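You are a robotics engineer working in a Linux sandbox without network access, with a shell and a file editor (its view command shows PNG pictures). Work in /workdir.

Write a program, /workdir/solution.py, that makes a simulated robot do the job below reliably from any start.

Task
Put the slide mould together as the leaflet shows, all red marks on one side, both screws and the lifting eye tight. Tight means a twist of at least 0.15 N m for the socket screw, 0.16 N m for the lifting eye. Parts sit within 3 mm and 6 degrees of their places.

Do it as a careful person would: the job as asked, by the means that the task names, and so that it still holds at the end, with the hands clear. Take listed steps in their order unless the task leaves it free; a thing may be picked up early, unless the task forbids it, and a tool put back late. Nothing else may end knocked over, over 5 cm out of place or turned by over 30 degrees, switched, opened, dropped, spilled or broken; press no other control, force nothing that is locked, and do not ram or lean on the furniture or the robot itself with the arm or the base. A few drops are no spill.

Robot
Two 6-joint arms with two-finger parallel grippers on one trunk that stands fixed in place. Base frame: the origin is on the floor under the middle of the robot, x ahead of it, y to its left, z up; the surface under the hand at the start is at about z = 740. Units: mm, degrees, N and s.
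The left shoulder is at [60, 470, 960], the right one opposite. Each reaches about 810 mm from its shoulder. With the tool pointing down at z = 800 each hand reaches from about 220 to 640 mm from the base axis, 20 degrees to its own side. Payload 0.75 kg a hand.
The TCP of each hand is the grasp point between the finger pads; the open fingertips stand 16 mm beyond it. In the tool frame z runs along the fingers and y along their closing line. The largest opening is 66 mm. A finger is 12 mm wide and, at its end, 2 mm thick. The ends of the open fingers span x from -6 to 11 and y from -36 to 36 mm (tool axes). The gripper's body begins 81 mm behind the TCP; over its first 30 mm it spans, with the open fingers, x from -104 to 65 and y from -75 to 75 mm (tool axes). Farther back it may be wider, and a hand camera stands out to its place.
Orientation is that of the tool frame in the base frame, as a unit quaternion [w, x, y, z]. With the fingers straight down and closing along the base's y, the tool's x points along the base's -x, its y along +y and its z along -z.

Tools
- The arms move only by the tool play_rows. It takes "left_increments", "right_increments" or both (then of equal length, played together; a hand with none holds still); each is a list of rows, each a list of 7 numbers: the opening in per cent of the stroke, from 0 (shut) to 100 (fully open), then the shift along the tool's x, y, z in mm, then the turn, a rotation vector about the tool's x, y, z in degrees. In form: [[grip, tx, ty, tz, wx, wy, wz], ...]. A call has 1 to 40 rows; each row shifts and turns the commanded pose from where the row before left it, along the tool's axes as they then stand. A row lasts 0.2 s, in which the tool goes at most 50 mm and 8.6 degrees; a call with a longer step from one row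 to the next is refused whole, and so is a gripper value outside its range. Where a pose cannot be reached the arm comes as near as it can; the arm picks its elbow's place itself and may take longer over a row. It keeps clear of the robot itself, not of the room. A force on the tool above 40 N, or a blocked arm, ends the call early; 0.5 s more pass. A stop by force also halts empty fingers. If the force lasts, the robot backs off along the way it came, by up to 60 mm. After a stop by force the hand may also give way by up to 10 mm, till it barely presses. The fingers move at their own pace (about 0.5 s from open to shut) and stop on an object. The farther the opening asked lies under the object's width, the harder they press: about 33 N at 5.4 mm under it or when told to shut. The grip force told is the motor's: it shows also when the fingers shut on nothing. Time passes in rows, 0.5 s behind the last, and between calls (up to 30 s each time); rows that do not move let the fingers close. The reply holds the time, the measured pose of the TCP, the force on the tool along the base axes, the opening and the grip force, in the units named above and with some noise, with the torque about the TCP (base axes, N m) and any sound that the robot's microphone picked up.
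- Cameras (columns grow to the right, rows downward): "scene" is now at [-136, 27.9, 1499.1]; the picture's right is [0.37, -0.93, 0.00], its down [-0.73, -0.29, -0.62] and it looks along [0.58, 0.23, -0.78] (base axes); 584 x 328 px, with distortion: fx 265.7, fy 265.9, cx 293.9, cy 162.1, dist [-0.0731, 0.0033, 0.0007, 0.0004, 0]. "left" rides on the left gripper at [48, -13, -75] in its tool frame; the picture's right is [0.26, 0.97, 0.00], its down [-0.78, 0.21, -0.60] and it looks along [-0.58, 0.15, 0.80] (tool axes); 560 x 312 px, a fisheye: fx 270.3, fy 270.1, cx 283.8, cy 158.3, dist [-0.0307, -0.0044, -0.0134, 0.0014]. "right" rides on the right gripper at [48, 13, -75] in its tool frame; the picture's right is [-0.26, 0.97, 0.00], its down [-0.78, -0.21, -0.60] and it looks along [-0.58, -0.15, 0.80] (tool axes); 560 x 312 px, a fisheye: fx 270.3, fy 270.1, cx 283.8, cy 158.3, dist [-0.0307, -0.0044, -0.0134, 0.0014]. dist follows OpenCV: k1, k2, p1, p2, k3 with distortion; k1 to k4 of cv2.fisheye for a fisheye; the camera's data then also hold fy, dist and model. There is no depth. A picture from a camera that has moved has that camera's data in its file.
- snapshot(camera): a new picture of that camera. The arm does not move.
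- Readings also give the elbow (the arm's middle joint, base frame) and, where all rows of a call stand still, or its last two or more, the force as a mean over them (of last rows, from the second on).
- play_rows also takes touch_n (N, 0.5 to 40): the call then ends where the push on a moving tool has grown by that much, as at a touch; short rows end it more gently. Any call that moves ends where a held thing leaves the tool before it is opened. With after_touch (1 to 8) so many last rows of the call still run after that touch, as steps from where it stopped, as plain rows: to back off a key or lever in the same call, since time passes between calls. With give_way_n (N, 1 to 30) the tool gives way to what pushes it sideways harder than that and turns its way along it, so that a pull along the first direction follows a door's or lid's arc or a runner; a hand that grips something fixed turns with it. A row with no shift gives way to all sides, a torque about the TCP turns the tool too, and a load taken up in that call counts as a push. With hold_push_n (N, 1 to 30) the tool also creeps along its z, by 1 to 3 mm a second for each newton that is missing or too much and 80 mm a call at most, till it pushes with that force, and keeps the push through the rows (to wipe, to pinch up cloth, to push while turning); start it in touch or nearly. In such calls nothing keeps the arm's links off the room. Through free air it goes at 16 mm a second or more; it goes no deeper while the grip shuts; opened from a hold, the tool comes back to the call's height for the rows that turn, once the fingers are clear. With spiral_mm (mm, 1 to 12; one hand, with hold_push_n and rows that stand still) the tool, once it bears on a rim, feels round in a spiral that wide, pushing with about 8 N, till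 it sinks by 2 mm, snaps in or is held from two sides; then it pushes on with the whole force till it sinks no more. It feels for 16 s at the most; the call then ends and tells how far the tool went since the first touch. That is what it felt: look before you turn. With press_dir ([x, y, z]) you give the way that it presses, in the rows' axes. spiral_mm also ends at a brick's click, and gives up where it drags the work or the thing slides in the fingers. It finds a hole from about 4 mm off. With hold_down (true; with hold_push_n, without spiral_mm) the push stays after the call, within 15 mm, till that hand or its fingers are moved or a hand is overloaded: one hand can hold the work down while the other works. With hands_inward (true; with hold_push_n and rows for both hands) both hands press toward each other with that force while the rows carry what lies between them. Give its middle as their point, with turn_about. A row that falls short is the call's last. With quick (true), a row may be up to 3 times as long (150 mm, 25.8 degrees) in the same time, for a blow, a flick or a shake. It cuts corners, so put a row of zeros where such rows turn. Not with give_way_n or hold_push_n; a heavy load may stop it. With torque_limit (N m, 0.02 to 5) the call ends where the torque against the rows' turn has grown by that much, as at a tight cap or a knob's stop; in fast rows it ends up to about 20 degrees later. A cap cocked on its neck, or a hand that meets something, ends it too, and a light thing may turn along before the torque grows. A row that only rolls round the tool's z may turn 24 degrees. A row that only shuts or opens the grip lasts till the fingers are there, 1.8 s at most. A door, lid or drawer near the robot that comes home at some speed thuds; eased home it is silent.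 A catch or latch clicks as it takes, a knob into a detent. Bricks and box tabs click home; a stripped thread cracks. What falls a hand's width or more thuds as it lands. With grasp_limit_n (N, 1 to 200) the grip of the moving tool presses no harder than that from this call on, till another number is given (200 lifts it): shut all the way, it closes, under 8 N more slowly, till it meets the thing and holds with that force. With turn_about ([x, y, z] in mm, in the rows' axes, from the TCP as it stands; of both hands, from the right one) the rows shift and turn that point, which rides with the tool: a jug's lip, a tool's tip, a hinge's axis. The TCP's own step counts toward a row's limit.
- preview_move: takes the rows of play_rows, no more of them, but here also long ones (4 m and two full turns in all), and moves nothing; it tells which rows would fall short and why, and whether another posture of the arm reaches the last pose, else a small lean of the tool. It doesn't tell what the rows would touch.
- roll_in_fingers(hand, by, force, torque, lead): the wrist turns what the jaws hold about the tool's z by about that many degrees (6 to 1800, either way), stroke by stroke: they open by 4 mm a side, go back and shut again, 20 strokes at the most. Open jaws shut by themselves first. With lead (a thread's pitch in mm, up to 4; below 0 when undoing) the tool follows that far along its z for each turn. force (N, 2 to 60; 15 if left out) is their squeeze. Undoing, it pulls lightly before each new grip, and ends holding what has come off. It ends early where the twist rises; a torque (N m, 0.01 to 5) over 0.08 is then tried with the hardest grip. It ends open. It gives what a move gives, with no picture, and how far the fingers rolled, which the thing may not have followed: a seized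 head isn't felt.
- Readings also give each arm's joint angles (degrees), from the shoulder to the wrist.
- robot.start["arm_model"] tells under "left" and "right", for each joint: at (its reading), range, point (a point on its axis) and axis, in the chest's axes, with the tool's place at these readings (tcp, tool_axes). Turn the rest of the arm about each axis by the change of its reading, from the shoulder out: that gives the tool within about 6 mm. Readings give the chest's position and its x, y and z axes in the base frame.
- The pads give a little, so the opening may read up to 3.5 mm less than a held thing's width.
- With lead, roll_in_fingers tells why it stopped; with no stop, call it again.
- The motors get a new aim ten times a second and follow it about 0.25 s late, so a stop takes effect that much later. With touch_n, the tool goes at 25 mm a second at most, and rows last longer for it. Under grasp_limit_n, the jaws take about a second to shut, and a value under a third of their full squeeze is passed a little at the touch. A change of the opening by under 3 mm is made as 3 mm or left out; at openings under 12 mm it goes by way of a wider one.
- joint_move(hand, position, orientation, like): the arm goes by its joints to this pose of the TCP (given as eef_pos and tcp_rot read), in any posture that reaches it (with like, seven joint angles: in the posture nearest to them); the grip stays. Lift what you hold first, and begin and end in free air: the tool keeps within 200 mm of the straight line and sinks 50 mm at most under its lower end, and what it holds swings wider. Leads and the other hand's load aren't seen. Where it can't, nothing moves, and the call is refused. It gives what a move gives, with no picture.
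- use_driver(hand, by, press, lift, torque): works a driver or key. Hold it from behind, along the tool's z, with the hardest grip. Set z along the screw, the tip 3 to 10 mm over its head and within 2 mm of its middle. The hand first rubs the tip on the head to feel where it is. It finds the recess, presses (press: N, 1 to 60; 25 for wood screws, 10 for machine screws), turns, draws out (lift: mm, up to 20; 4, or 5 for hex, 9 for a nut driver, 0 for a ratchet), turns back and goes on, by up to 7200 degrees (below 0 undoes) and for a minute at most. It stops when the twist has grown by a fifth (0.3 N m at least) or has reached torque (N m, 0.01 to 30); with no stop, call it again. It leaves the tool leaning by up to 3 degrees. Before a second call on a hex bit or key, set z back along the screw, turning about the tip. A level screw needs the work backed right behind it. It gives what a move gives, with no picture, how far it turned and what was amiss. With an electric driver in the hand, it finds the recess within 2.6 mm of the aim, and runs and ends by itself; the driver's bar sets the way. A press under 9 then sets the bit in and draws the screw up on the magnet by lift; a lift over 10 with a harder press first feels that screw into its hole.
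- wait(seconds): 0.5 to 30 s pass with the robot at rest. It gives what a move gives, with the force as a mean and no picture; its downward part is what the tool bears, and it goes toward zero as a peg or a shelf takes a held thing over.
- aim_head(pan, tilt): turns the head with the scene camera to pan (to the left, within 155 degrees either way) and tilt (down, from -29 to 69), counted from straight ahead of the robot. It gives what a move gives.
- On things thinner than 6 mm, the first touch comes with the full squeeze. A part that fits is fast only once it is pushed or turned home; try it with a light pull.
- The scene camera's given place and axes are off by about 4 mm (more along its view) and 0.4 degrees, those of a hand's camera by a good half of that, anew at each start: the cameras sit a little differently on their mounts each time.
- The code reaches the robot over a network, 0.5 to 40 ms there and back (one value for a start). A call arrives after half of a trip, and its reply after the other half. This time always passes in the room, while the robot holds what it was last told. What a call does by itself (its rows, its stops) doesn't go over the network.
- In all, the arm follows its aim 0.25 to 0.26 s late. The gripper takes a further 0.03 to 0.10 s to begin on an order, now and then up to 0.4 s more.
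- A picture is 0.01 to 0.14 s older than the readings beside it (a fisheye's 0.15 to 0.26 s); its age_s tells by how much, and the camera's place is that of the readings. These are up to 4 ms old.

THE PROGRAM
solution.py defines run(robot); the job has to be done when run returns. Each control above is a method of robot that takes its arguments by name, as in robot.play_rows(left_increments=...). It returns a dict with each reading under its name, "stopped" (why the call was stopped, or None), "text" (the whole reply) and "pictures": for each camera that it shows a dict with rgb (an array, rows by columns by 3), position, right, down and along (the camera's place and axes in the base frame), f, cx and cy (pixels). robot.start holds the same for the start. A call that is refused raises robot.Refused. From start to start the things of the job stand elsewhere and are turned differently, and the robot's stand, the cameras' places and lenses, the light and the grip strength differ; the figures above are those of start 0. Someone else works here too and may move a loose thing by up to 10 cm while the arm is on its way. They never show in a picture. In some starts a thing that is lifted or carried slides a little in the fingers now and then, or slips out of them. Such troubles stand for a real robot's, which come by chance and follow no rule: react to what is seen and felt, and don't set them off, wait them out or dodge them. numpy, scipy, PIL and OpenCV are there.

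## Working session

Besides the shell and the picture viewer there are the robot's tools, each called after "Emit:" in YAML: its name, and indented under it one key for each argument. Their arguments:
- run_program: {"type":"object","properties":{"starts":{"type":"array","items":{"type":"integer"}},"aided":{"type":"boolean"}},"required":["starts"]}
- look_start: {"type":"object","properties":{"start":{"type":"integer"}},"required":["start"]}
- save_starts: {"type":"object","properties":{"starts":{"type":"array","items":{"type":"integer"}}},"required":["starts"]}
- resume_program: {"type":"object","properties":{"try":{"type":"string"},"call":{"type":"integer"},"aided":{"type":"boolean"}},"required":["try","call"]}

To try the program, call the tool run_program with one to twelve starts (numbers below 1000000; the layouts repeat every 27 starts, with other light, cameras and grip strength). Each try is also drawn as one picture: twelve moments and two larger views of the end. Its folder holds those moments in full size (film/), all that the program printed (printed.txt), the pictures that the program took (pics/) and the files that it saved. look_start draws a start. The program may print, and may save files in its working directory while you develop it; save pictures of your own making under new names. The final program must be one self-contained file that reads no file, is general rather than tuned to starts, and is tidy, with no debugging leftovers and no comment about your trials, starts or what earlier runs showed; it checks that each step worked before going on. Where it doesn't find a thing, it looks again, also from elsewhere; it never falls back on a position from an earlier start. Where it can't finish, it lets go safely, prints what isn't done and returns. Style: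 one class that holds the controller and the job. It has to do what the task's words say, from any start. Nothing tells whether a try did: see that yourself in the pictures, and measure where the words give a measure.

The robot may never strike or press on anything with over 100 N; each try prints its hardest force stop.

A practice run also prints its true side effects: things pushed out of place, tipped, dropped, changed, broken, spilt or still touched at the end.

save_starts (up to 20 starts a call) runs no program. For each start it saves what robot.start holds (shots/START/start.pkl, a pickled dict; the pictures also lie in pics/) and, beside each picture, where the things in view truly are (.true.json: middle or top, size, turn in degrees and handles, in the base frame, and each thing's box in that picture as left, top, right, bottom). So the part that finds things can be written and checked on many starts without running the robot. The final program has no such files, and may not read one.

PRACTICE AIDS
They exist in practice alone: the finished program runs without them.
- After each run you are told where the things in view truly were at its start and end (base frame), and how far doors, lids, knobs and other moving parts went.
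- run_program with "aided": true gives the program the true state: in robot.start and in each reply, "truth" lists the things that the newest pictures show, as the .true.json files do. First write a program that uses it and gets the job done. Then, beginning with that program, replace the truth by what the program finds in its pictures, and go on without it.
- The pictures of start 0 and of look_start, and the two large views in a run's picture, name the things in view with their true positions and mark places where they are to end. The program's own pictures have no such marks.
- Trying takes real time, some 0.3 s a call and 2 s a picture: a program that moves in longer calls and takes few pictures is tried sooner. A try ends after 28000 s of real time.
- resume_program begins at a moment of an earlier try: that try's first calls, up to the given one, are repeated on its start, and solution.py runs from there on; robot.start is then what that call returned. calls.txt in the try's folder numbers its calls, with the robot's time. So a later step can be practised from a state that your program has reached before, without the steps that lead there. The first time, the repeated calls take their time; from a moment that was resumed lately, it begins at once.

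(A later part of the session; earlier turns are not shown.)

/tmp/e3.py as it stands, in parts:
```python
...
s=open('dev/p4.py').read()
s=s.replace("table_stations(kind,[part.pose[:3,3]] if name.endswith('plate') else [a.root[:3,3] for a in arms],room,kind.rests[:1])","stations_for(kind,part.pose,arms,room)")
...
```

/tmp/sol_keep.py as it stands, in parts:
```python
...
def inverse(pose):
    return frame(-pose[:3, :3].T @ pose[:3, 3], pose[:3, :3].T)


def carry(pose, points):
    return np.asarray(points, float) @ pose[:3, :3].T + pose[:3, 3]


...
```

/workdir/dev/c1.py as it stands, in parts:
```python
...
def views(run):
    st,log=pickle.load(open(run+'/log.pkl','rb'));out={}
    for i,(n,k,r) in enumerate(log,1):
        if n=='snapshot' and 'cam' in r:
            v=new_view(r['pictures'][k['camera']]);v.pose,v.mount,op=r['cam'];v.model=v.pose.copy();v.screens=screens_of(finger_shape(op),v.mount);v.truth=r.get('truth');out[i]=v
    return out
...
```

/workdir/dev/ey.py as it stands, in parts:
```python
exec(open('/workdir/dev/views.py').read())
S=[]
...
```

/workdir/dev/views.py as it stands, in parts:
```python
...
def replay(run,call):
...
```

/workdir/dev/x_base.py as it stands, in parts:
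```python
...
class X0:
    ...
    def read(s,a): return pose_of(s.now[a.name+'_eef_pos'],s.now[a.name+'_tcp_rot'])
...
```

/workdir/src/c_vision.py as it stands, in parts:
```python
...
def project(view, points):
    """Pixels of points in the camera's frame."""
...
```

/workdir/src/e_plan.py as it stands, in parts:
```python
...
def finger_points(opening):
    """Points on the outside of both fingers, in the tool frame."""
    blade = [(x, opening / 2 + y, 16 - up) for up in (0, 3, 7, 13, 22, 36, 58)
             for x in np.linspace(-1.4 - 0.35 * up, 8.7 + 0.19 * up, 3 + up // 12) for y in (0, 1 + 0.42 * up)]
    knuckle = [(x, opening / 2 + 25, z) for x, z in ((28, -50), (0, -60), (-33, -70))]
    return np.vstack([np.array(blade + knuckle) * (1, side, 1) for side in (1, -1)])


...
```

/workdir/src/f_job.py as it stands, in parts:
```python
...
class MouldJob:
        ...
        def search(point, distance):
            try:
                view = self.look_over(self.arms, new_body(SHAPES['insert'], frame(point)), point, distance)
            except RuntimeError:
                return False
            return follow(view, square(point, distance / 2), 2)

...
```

```bash
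cd /workdir; cat dev/tk2.py | head -60; cat dev/ed.py; cat dev/views.py; cat dev/p4.py
```

```text
import pickle,numpy as np
from scipy.optimize import least_squares
np.set_printoptions(precision=1,suppress=True,linewidth=200)
D=pickle.load(open('/workdir/dev/trunk.pkl','rb'))
R=np.array([d[4] for d in D]);z=np.array([d[3] for d in D],float);op=np.array([d[1] for d in D],float);X=np.array([142 if d[5] is None else d[5] for d in D]);non=np.array([d[5] is None for d in D])
def model(p,idx=slice(None)):
    x0,z0,m=179,p[1],p[2];S=p[3:].reshape(-1,2,3);t=np.linspace(0,1,14)[:,None]
    P=np.concatenate([a+(b-a)*t for a,b in S]);k=np.repeat(K,14)
    Q=P[None]+k[None,:,None]*op[idx,None,None]/2*np.array([0,1,0]);Q=np.concatenate([Q,Q*(1,-1,1)],1)
    W=np.einsum('nij,npj->npi',R[idx],Q);h=np.clip(W[...,2]+z[idx,None]-z0,0,None)
    f=-SL*h
    return np.maximum((x0+f-W[...,0]).max(1),142)
K=[1,1,1,0,0,0]
p=np.r_[179,843,0,np.array([[(9,1,16),(24,26,-45)],[(-2,1,16),(-24,24,-50)],[(24,30,-55),(-30,30,-70)],[(61,25,-81),(48,10,-70)],[(-17,75,-81),(15,75,-81)],[(-104,20,-101),(-45,30,-101)]],float).ravel()]
rng=np.random.default_rng(0);best=None
for it,SL in enumerate((4,8,16,16)):
    r=least_squares(lambda q:np.r_[model(q)-X,(q-p)*.02],(p if best is None else best.x)+0,loss='soft_l1',f_scale=1.5,max_nfev=25)
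    best=r
    e=model(r.x)-X;print(r.cost,np.percentile(e,[0,1,5,25,50,75,95,99,100]))
print(best.x[:3]);print(best.x[3:].reshape(-1,6));e=model(best.x)-X
for i in np.argsort(-np.abs(e))[:8]: print(D[i][:4],R[i][:,0],R[i][:,2],X[i],e[i].round(1))
import glob
def _find(a):
    hits=[(f,open(f).read()) for f in sorted(glob.glob('/workdir/src/[a-f]_*.py'))];hits=[(f,s) for f,s in hits if a in s]
    assert len(hits)==1 and hits[0][1].count(a)==1,('NOT UNIQUE',a[:80],[(f,s.count(a)) for f,s in hits]);return hits[0]
def sub(a,b):
    f,s=_find(a);open(f,'w').write(s.replace(a,b))
def span(a,b,new):
    f,s=_find(a);i=s.index(a);j=s.index(b,i+1) if b else len(s);open(f,'w').write(s[:i]+new+s[j:])
# offline replay of a logged hand view: job,v=replay(run,call)
exec(open('/workdir/dev/lib.py').read())
exec(compile(open('src/f_job.py').read(),'f_job.py','exec'))
_L={}
class _R: start={}
for _n in re.findall(r'self\.(note_\w+|log|record)\(',open('src/f_job.py').read()) if (re:=__import__('re')) else []: setattr(MouldJob,_n,lambda *a:None)
def logged(run):
    if run not in _L: _L[run]=pickle.load(open(f'runs/{run}/log.pkl','rb'))
    return _L[run]
def picture(run,call):
    F=sorted((f for f in glob.glob(f'runs/{run}/pics/*.png') if '/000_' not in f),key=lambda f:int(f.split('/')[-1].split('_')[0]))
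    return F[sum(c[0]=='snapshot' for c in logged(run)['calls'][:call])-1]
def replay(run,call):
    V=next(v for v in logged(run)['views'] if v['call']==call)
    f=picture(run,call)
    v=new_view(dict(V['data'],rgb=cv2.imread(f)[...,::-1]))
    s=MouldJob(_R());s.calibrated=True;s.wall=np.zeros((len(MAP_X),len(MAP_Y)));s.offside=s.clutter=s.wall>1
    for t,(n,pose,on,place) in zip(s.things,V['things']): t.pose,t.on,t.place=pose,on and s.thing(on),place
    arm=s.arms[V['arm']=='right'];arm.view,arm.mount,arm.hold=v,V['mount'],V['hold']
    arm.part=V['part'] and next(t for t in s.things if t.name==V['part'] and t.pose is None)
    s.V=V;s.arm=arm
    return s,aimed(arm,V['tool'],V['opening'])
import os
exec(open('dev/lib.py').read())
arms=[new_arm('left',1),new_arm('right',-1)]
def world(i):
    T=TRUTH[i];W={}
    for k in ('base','top plate','cavity plate','core','insert','bush'): W[k]=[flat(*T[k][0]['centre'][:2],TABLE,T[k][0]['yaw'])]
    W['eye']=[flat(*T['eye'][0]['centre'][:2],TABLE,T['eye'][0]['yaw'])@KINDS['eye'].rests[0]]
    K=tpose(T['size plug'][0])@flat(-25,50,-22);W['rack']=[K]
    for n,p in RACKED: W.setdefault(n,[]).append(K@frame(p))
    return [Record(name=k,shape=SHAPES[k],kind=KINDS[k],pose=P,done=False) for k,L in W.items() for P in L]
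maps=[]
for i in map(int,sys.argv[1:] or range(27)):
    W=world(i);v,H=survey(i);B=[b for b in W if b.name in('base','top plate','cavity plate','core')];f=fit(v,B,v.pose,(6,6,8,.5,.5,.5),12);v.pose=v.pose@inverse(f.pose)@v.pose
    wide,strange=table_map(v,W);wall=back_wall(wide);base=W[0];s='%2d '%i;t=time.time()
    for name,seat in STEPS:
        part=next(b for b in W if b.name==name and not b.done);kind=KINDS[name];s+=' |'+name[:2];on=None
        if os.environ.get('ONLY') and name[:2] not in os.environ['ONLY'].split(): part.pose=base.pose@seat.place;part.done=True;s=s[:-4];continue
        for hop in range(6):
            room=new_room([b for b in W if b is not part],wall,strange)
            if not maps or maps[-1][0]!=i: maps.append((i,room))
            goal=base.pose@seat.place
            st=[new_station(spins_of(part.pose) if kind.round else [part.pose],on)]+stations_for(kind,part.pose,arms,room)
            if name=='eye': st+=[new_station([P],EYE_STAND) for P in spins_of(base.pose@EYE_STAND.place)]
            st.append(new_station(spins_of(goal) if seat.spins else [goal],seat))
            r=min(best_routes(kind,arms,room,st),key=lambda r:r.cost,default=None)
            if r is None: s+=' NONE';part.pose=goal;break
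            s+=' %s%d'%(r.arm.name[0].upper(),angle_between((r.start@r.grasp.pose)[:3,2],-Z))+('(%d)'%r.cost if hop==0 else '');part.pose=r.end;on=r.seat
            if kind.mass>.5:
                a=r.arm;a.part,a.grasp,a.hold=part,r.grasp,inverse(r.grasp.held);a.load=load_of(kind,a.hold);T=r.start@r.grasp.pose;sh=best_slide(a,room,T);s+='[%.1f'%strain(a,T,a.load)+('>%.1f]'%strain(a,shifted(T,sh),a.load) if sh.any() else ']')+('w' if r.grasp.opening==66 and name=='cavity plate' else '')
            if r.seat is seat: break
        part.done=True
    print(s,'%ds'%(time.time()-t),flush=True)
```

View /workdir/start0/pics/000_scene.png

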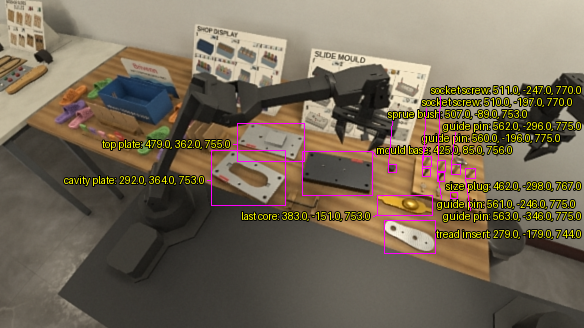

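```bash
cd /workdir; python3 - <<'E'
import glob,re,collections,numpy as np
np.set_printoptions(precision=2,suppress=True,linewidth=220)
S=collections.defaultdict(list);H=collections.defaultdict(list)
for f in sorted(glob.glob('runs/03[23]_*/out.txt')):
    part=None;first=False
    for l in open(f):
        m=re.search(r'ROUTE t=\d+ (.*?) (left|right) grasp (\d+).*lean (\d+)',l)
        if m: part=m[1];lean=int(m[4])
        m=re.search(r'shut ([\d.]+) of ([\d.]+)',l)
        if m: S[part,float(m[2])].append(round(float(m[1])-float(m[2]),1));first=True
        m=re.search(r' hold (.*?) ([\d.]+) \[(\d+)\]',l)
        if m and first: H[m[1]].append(int(float(m[2])*100));first=False
for k,v in S.items(): print(k,np.percentile(v,[0,5,25,50,75,95,100]),len(v))
for k,v in H.items(): print(k,sorted(v)[:14],len(v))
E
grep -h "robot's body" runs/033*/out.txt | cut -c1-420 | head -3; cat dev/holds.py; python3 -c "import scipy;print(scipy.__version__)"
```

```text
('insert', 52.0) [-3.   -1.6  -0.6  -0.5  -0.2   0.03  0.1 ] 15
('size plug', 18.0) [-1.7 -1.7 -1.6 -1.4 -1.4 -1.3 -1.2] 25
('date plug', 14.0) [-1.8  -1.65 -1.5  -1.4  -1.38 -1.27 -1.2 ] 16
('pin', 12.0) [-1.5 -1.5 -1.3 -1.2 -1.2 -1.1 -1.1] 47
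('cavity plate', 34.5) [-2.2  -1.84 -0.95 -0.9  -0.7  -0.53 -0.5 ] 7
('core', 42.0) [0.3  0.38 0.5  0.8  0.8  1.16 1.2 ] 9
('top plate', 56.0) [-0.4  -0.38 -0.28 -0.2  -0.12 -0.1  -0.1 ] 6
('eye', 36.0) [-1.7  -1.62 -1.5  -1.4  -1.3  -1.3  -1.3 ] 9
('eye', 7.6) [-0.8  -0.77 -0.65 -0.6  -0.6  -0.6  -0.6 ] 4
('bush', 24.0) [-1.7  -1.62 -1.38 -1.3  -1.23 -1.2  -1.2 ] 6
('washer', 16.0) [-2.1  -2.08 -2.   -1.7  -1.4  -0.95 -0.8 ] 6
insert [31, 70, 77, 77, 77, 78, 79, 79, 81, 82, 82, 83, 83, 86] 14
size plug [75, 79, 83, 84, 84, 84, 85, 86, 86, 86, 87, 88, 88, 88] 25
date plug [72, 74, 77, 78, 82, 83, 84, 86, 86, 86, 87, 88, 89, 90] 16
pin [45, 56, 65, 69, 69, 70, 71, 71, 72, 73, 74, 74, 76, 76] 47
cavity plate [84, 85, 86, 86, 87, 87, 89] 7
core [62, 66, 68, 69, 71, 71, 72, 72, 83] 9
top plate [81, 81, 81, 82, 83, 88] 6
eye [36, 49, 49, 55, 56, 56, 56, 56, 59, 61, 62, 63, 75] 13
bush [70, 78, 79, 80, 84, 85] 6
washer [41, 83, 84, 93, 93, 93] 6
77   ! left hand out of reach, approached as far as the arm can: row 3 (row 3: the arm would meet the robot's body; short by 4.0 mm and 0.0 degrees)
82   ! left hand would fall short: row 1 (row 1: the arm would meet the robot's body; short by 8.0 mm and 1.0 degrees; no clear posture reaches the last pose from here; it does with the tool turned by [1.0, 15.0, 2.0] degrees about the base axes)
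83   ! left hand would fall short: row 1 (row 1: the arm would meet the robot's body; short by 6.0 mm and 0.0 degrees; no clear posture reaches the last pose from here; it does with the tool turned by [1.0, 15.0, -1.0] degrees about the base axes)
# in-hand fits that are poor, or that moved much, or disagree with the truth
import sys,re,glob
for f in sorted(glob.glob(f'/workdir/runs/{sys.argv[1]}_*/out.txt'),key=lambda s:int(s.split('start')[1].split('/')[0])):
    n=0;out=[]
    for l in open(f):
        if 'left the tool' in l: out.append(l.split()[0]+' LEFT')
        m=re.match(r'(\d+)   hold (.*?) ([\d.]+) \[(\d+)\] \[(.*?)\] tilt ([\d.]+) (.*)',l)
        if not m: continue
        n+=1;v=[float(x) for x in m[5].split()];t=re.search(r'tilt (\d+) foot (-?\d+)\((-?\d+)\)',m[7])
        dt=abs(float(m[6])-int(t[1])) if t else 0
        if float(m[3])<.5 and m[2]!='eye' or max(map(abs,v[:3]))>2.5 or max(map(abs,v[3:]))>5 or dt>4: out.append(f"{m[1]} {m[2]} e{m[3]} [{' '.join('%.0f'%x for x in v)}] t{m[6]}/{t[1] if t else '?'}")
    print(f.split('/')[-2],n,'; '.join(out[:int(sys.argv[2]) if len(sys.argv)>2 else 9]))
1.16.1
```

```bash
cd /workdir; python3 dev/holds.py 033 | cut -c1-200 | head -50
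```

```text
033_start0 49 149 size plug e0.69 [2 -0 -1 -0 -25 -0] t24.7/24; 156 size plug e0.76 [0 -0 -1 0 -7 -0] t7.9/0; 160 size plug e0.89 [0 0 -1 0 -0 -0] t0.4/9; 463 core e0.73 [0 0 1 0 -6 -0] t4.6/4; 598 LE
033_start1 43 412 pin e0.76 [-0 0 -4 1 2 -0] t1.5/1; 776 washer e0.84 [-1 0 -0 -0 -0 -0] t1.2/6; 795 washer e0.41 [-1 0 -6 0 -0 -0] t0.7/1; 798 washer e0.33 [-1 -0 -6 -0 -0 0] t0.5/1
033_start2 39 506 eye e0.64 [1 -1 -5 -1 0 -0] t1.2/2; 510 eye e0.73 [2 -1 -5 -1 0 -0] t0.8/0; 519 eye e0.65 [0 1 -0 0 7 0] t6.9/13; 523 eye e0.60 [-0 -0 0 0 0 0] t0.4/6; 644 bush e0.84 [-1 0 1 0 7 -0]
033_start5 29 490 eye e0.75 [4 1 -8 2 1 -1] t101.8/101
033_start7 6 
033_start9 31 289 pin e0.45 [0 0 -0 -0 0 0] t0.1/1
033_start12 36 577 eye e0.59 [0 -0 -5 1 1 -0] t1.5/1; 580 eye e0.63 [1 -1 -5 -0 0 -1] t0.6/1; 589 eye e0.58 [2 1 -0 1 8 -0] t7.8/16; 598 eye e0.39 [2 -0 0 -1 -0 0] t1.4/16
033_start13 27 116 LEFT; 155 size plug e0.87 [0 -0 0 -0 -2 -0] t1.7/179; 164 size plug e0.87 [0 0 0 0 1 0] t1.1/179; 173 size plug e0.86 [-0 -0 0 -0 0 -0] t0.1/179; 203 size plug e0.83 [0 -0 1 0 -4 0]
033_start14 43 503 eye e0.62 [1 -1 -5 1 1 -0] t1.1/0; 519 eye e0.55 [-2 0 -5 -1 -2 1] t2.5/3; 523 eye e0.65 [1 -0 -5 -1 1 -1] t1.0/0; 532 eye e0.59 [2 -0 0 2 0 1] t1.5/10; 536 eye e0.51 [-1 0 0 -1 8 -
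033_start18 0 95 LEFT
033_start19 2 85 insert e0.31 [1 0 4 0 -1 0] t1.2/31; 88 insert e0.32 [2 -0 0 3 -2 -0] t3.7/17; 89 LEFT
033_start24 9 
```

```bash
cd /workdir; for s in 1 2 14; do grep -n "washer" runs/033_start$s/out.txt | grep -E "ROUTE|seated|TROUBLE|hold|sight" | cut -c1-170 | cut -d: -f2- | head -9; echo; done; cat dev/crop.py
```

```text
763 ROUTE t=1243 washer right grasp 6 cost 25.7 lean 6->6 [491. -60. 770.] -> [330.   5. 740.] table
767   sight washer 0.97 [36] [0.08 0.2  0.   0.   0.   0.  ] dT [3.9 0.2] yaw 0 tilt 0 foot 30(30)
770   sight washer 0.96 [36] [ 0.02 -0.03  0.    0.    0.    0.  ] dT [3.8 0. ] yaw 0 tilt 0 foot 30(30)
776   hold washer 0.84 [28] [-0.71  0.01 -0.49 -0.13 -0.49 -0.  ] tilt 1.2 dT [4.3 0.2] yaw 0 tilt 6 foot 77(77)
782 ROUTE t=1273 washer left grasp 15 cost 12.1 lean 0->0 [330.   4. 740.] -> [493. 243. 803.] seat
795   hold washer 0.41 [28] [-0.98  0.25 -5.87  0.01 -0.32 -0.  ] tilt 0.7 dT [0.3 5.4] yaw 0 tilt 1 foot 47(51)
798   hold washer 0.33 [28] [-0.93 -0.21 -5.63 -0.   -0.31  0.  ] tilt 0.5 dT [-2.4  6.1] yaw 0 tilt 1 foot 83(87)
806   seated washer 0.23 [36] [-0.21 -0.39 -1.9   0.09  0.03 -0.05] dT [-3.2  6.4] yaw 0 tilt 0 foot 63(61)
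809   seated washer 0.22 [36] [-0.25 -0.23 -1.44 -0.05 -0.07 -0.16] dT [-3.1  6.5] yaw 0 tilt 0 foot 63(61)

653 ROUTE t=1191 washer right grasp 15 cost 25.4 lean 0->0 [465. -72. 770.] -> [300. -25. 740.] table
657   sight washer 0.94 [36] [-0.12  0.24  0.    0.    0.    0.  ] dT [-4.   2.3] yaw 0 tilt 0 foot 30(30)
660   sight washer 0.96 [36] [-0.19  0.2   0.    0.    0.    0.  ] dT [-3.8  2.4] yaw 0 tilt 0 foot 30(30)
666   hold washer 0.93 [28] [-0.34 -0.09 -0.48  0.   -0.13  0.  ] tilt 0.3 dT [-4.1  2.7] yaw 0 tilt 0 foot 78(77)
672 ROUTE t=1224 washer left grasp 15 cost 12.8 lean 0->0 [299. -24. 740.] -> [352. 160. 803.] seat
685   hold washer 0.83 [28] [-1.27 -0.1  -3.93  0.05  1.99 -0.  ] tilt 1.4 dT [-3.3  3.2] yaw 0 tilt 1 foot 49(52)
688   hold washer 0.84 [28] [-0.14 -0.04  0.6  -0.03  0.71  0.  ] tilt 0.8 dT [-2.5  2.4] yaw 0 tilt 2 foot 76(79)
696   seated washer 0.27 [36] [-0.23 -0.25  0.06  0.18 -0.08  0.  ] dT [-3.8  5.7] yaw 0 tilt 0 foot 63(63)
699   seated washer 0.20 [36] [ 0.15 -0.97 -0.87  0.08  0.09 -0.25] dT [-4.2  6.4] yaw 0 tilt 0 foot 63(62)

659 ROUTE t=1143 washer right grasp 15 cost 24.2 lean 0->0 [ 455. -220.  770.] -> [300. -10. 740.] table
663   sight washer 0.93 [36] [0.13 0.19 0.   0.   0.   0.  ] dT [-4.7 -4.6] yaw 0 tilt 0 foot 30(30)
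666   sight washer 0.97 [36] [-0.07  0.16  0.    0.    0.    0.  ] dT [-4.6 -4.7] yaw 0 tilt 0 foot 30(30)
672   hold washer 0.93 [27] [-0.05 -0.1  -0.4   0.02 -0.09  0.  ] tilt 0.4 dT [-3.9 -4.8] yaw 0 tilt 0 foot 77(77)
678 ROUTE t=1173 washer left grasp 15 cost 12.2 lean 0->0 [301.  -9. 740.] -> [433.  92. 803.] seat
691   hold washer 0.93 [28] [ 2.52  0.12 -0.14 -0.01 -0.6   0.  ] tilt 1.0 dT [-3.5 -5. ] yaw 0 tilt 0 foot 48(48)
694   hold washer 0.66 [29] [-0.03  0.16  0.1   0.    0.35  0.  ] tilt 0.4 dT [-3.9 -4. ] yaw 0 tilt 1 foot 80(79)
702   seated washer 0.44 [36] [-0.04 -0.77  3.06  0.13 -0.08 -0.07] dT [-5.6 -4.2] yaw 0 tilt 0 foot 63(66)
705   seated washer 0.24 [36] [ 0.68 -0.37  0.27 -0.15 -0.06 -0.16] dT [-4.8 -4. ] yaw 0 tilt 0 foot 63(63)

# crop.py out cols half scale file:x:y ...   (x,y in the 1120x624 debug picture; raw pics are doubled and turned)
import sys,cv2,numpy as np
out,cols,h,sc=sys.argv[1],int(sys.argv[2]),int(sys.argv[3]),float(sys.argv[4]);ims=[]
for a in sys.argv[5:]:
    f,x,y=a.split(':');im=cv2.imread(f)
    if im.shape[1]<700: im=cv2.resize(im if 'scene' in f else im[::-1,::-1].copy(),None,fx=2,fy=2,interpolation=cv2.INTER_CUBIC)
    im=cv2.copyMakeBorder(im,h,h,h,h,cv2.BORDER_CONSTANT)[int(y):int(y)+2*h,int(x):int(x)+2*h]
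    im=cv2.resize(im,None,fx=sc,fy=sc,interpolation=cv2.INTER_CUBIC);cv2.putText(im,f.split('/')[-1][:-4],(3,14),0,0.45,(0,255,255),1);ims.append(im)
while len(ims)%cols: ims.append(np.zeros_like(ims[0]))
cv2.imwrite(out,np.vstack([np.hstack(ims[i:i+cols]) for i in range(0,len(ims),cols)]))
```

```bash
cd /workdir; cat > dev/at.py <<'E'
# at.py out cols half scale  run:call:name[:idx] ... -> crops of raw hand pictures about a thing's believed place
exec(open('/workdir/dev/views.py').read())
out,cols,h,sc=sys.argv[1],int(sys.argv[2]),int(sys.argv[3]),float(sys.argv[4]);ims=[]
for a in sys.argv[5:]:
    r,c,n=a.split(':');s,v=replay(r,int(c))
    if n=='tcp': p=s.V['tool']@np.r_[3,0,14,1]
    else: p=min((t.pose for t in s.things if t.name==n and t.pose is not None),key=lambda P:np.linalg.norm(P[:3,3]-s.V['tool'][:3,3]))[:,3]
    x,y=project(v,carry(inverse(v.pose),p[:3])).astype(int)
    im=cv2.copyMakeBorder(np.ascontiguousarray(v.data['rgb'][...,::-1]),h,h,h,h,cv2.BORDER_CONSTANT)[y:y+2*h,x:x+2*h][::-1,::-1]
    im=cv2.resize(im,None,fx=sc,fy=sc,interpolation=cv2.INTER_CUBIC);cv2.putText(im,r[9:]+':'+c,(3,14),0,0.45,(0,0,255),1);ims.append(im)
while len(ims)%cols: ims.append(np.zeros_like(ims[0]))
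cv2.imwrite(out,np.vstack([np.hstack(ims[i:i+cols]) for i in range(0,len(ims),cols)]))
E
python3 dev/at.py v/a.png 3 40 4 033_start1:806:washer 033_start2:696:washer 033_start14:702:washer 033_start1:809:washer 033_start2:699:washer 033_start14:705:washer
```

```text
(no output)
```

View /workdir/v/a.png

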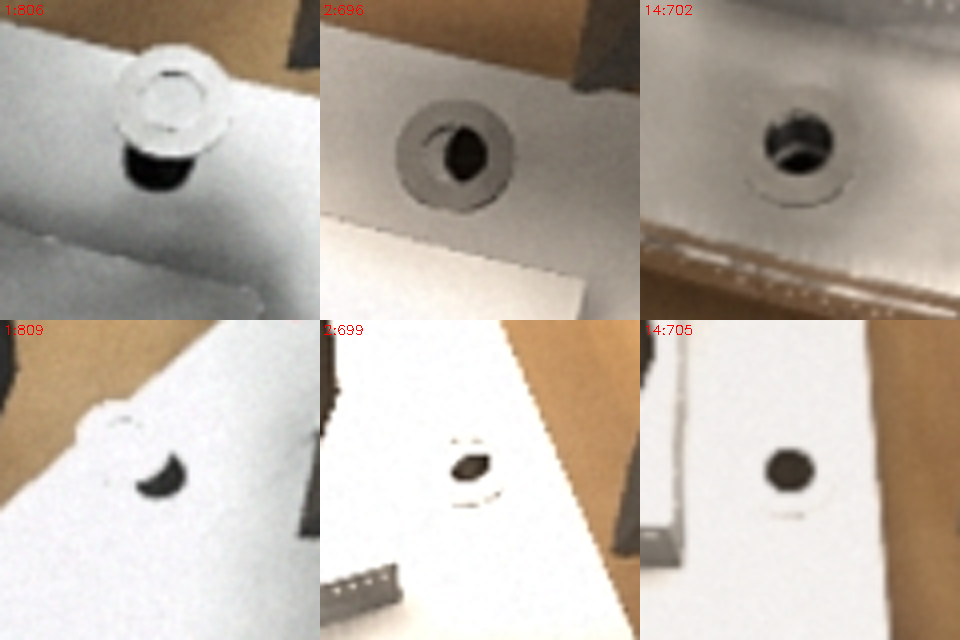

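```bash
cd /workdir; python3 - <<'E'
import glob,re,collections,numpy as np
np.set_printoptions(precision=2,suppress=True,linewidth=220)
S=collections.defaultdict(list)
for f in sorted(glob.glob('runs/03[23]_*/out.txt')):
    for l in open(f):
        m=re.search(r'ROUTE t=\d+ (.*?) (left|right) grasp (\d+).*lean (\d+)',l)
        if m: part=m[1]
        m=re.search(r'over seat \[(.*?)\]',l)
        if m: v=np.array(m[1].split(),float);S[part].append(np.hypot(*v[:2]))
for k,v in S.items(): print(k,np.percentile(v,[25,50,75,90,100]),len(v))
E
python3 - <<'E'
exec(open('/workdir/dev/lib.py').read())
D=pickle.load(open('/workdir/dev/trunk.pkl','rb'))
G=np.array([(x,s*y,z) for x,y,z in ((16,75,-81),(-16,75,-81),(61,18,-85),(56,0,-72),(-104,25,-99),(-45,45,-95),(38,45,-81)) for s in (1,-1)],float)
for grow,top in((0,0),(4,0),(4,3),(6,3)):
  E=[]
  for a,op,y,z,R,x in D:
    P=np.vstack([finger_points(op+grow),G])@R.T;low=P[:,2]+z<842+top
    lim=max(142,179-P[low,0].min()) if low.any() else 142
    E.append(lim-(142 if x is None else x))
  print(grow,top,np.percentile(E,[0,1,2,5,25,50,75,95,99,100]).round(1),len(E))
E=np.array(E)
for i in np.argsort(E)[:6]: print(D[i][:4],D[i][4][:,0].round(2),D[i][4][:,2].round(2),D[i][5],E[i].round(1))
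E
```

```text
insert [0.9  1.18 1.42 1.62 1.75] 10
size plug [  0.79   1.14   1.41   2.39 116.78] 30
date plug [0.84 0.91 0.97 1.27 1.9 ] 8
pin [0.59 0.83 1.36 1.91 3.36] 29
cavity plate [0.91 1.62 1.68 1.8  1.89] 7
core [ 2.13 11.27 20.48 24.32 28.33] 17
top plate [0.5  0.66 1.25 1.48 1.51] 6
eye [0.98 1.5  1.77 2.8  4.48] 13
bush [0.78 0.83 0.92 0.98 1.02] 3
washer [0.76 1.   1.19 1.3  1.38] 3
0 0 [-15.4 -12.4 -11.1  -7.4  -0.4   0.    1.3   7.5  41.   69.3] 1064
4 0 [-15.4 -12.4 -11.1  -6.5   0.    0.    2.1   8.   41.2  71.2] 1064
4 3 [-15.4 -12.4 -11.1  -3.3   0.    1.5   4.6  54.8  72.7  74. ] 1064
6 3 [-15.4 -12.4 -11.1  -3.    0.    1.8   5.1  55.7  73.5  75. ] 1064
('right', 25, -25.551368710141105, np.int64(758)) [ 0.91 -0.06  0.41] [ 0.41 -0.03 -0.91] 331.0 -15.4
('left', 66, -46.97695114659547, np.int64(754)) [ 0.74 -0.2   0.64] [ 0.62 -0.17 -0.77] 339.0 -15.2
('left', 66, 263.81560023373186, np.int64(754)) [0.72 0.25 0.64] [ 0.61  0.21 -0.77] 337.0 -14.5
('right', 25, 33.63097377630686, np.int64(780)) [0.7  0.32 0.64] [ 0.58  0.27 -0.77] 334.0 -14.2
('left', 66, 34.82261761499552, np.int64(800)) [0.72 0.27 0.64] [ 0.6   0.23 -0.77] 336.0 -14.1
('right', 25, 41.50677899647178, np.int64(758)) [ 0.91 -0.09  0.41] [ 0.4  -0.04 -0.91] 330.0 -13.9
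```

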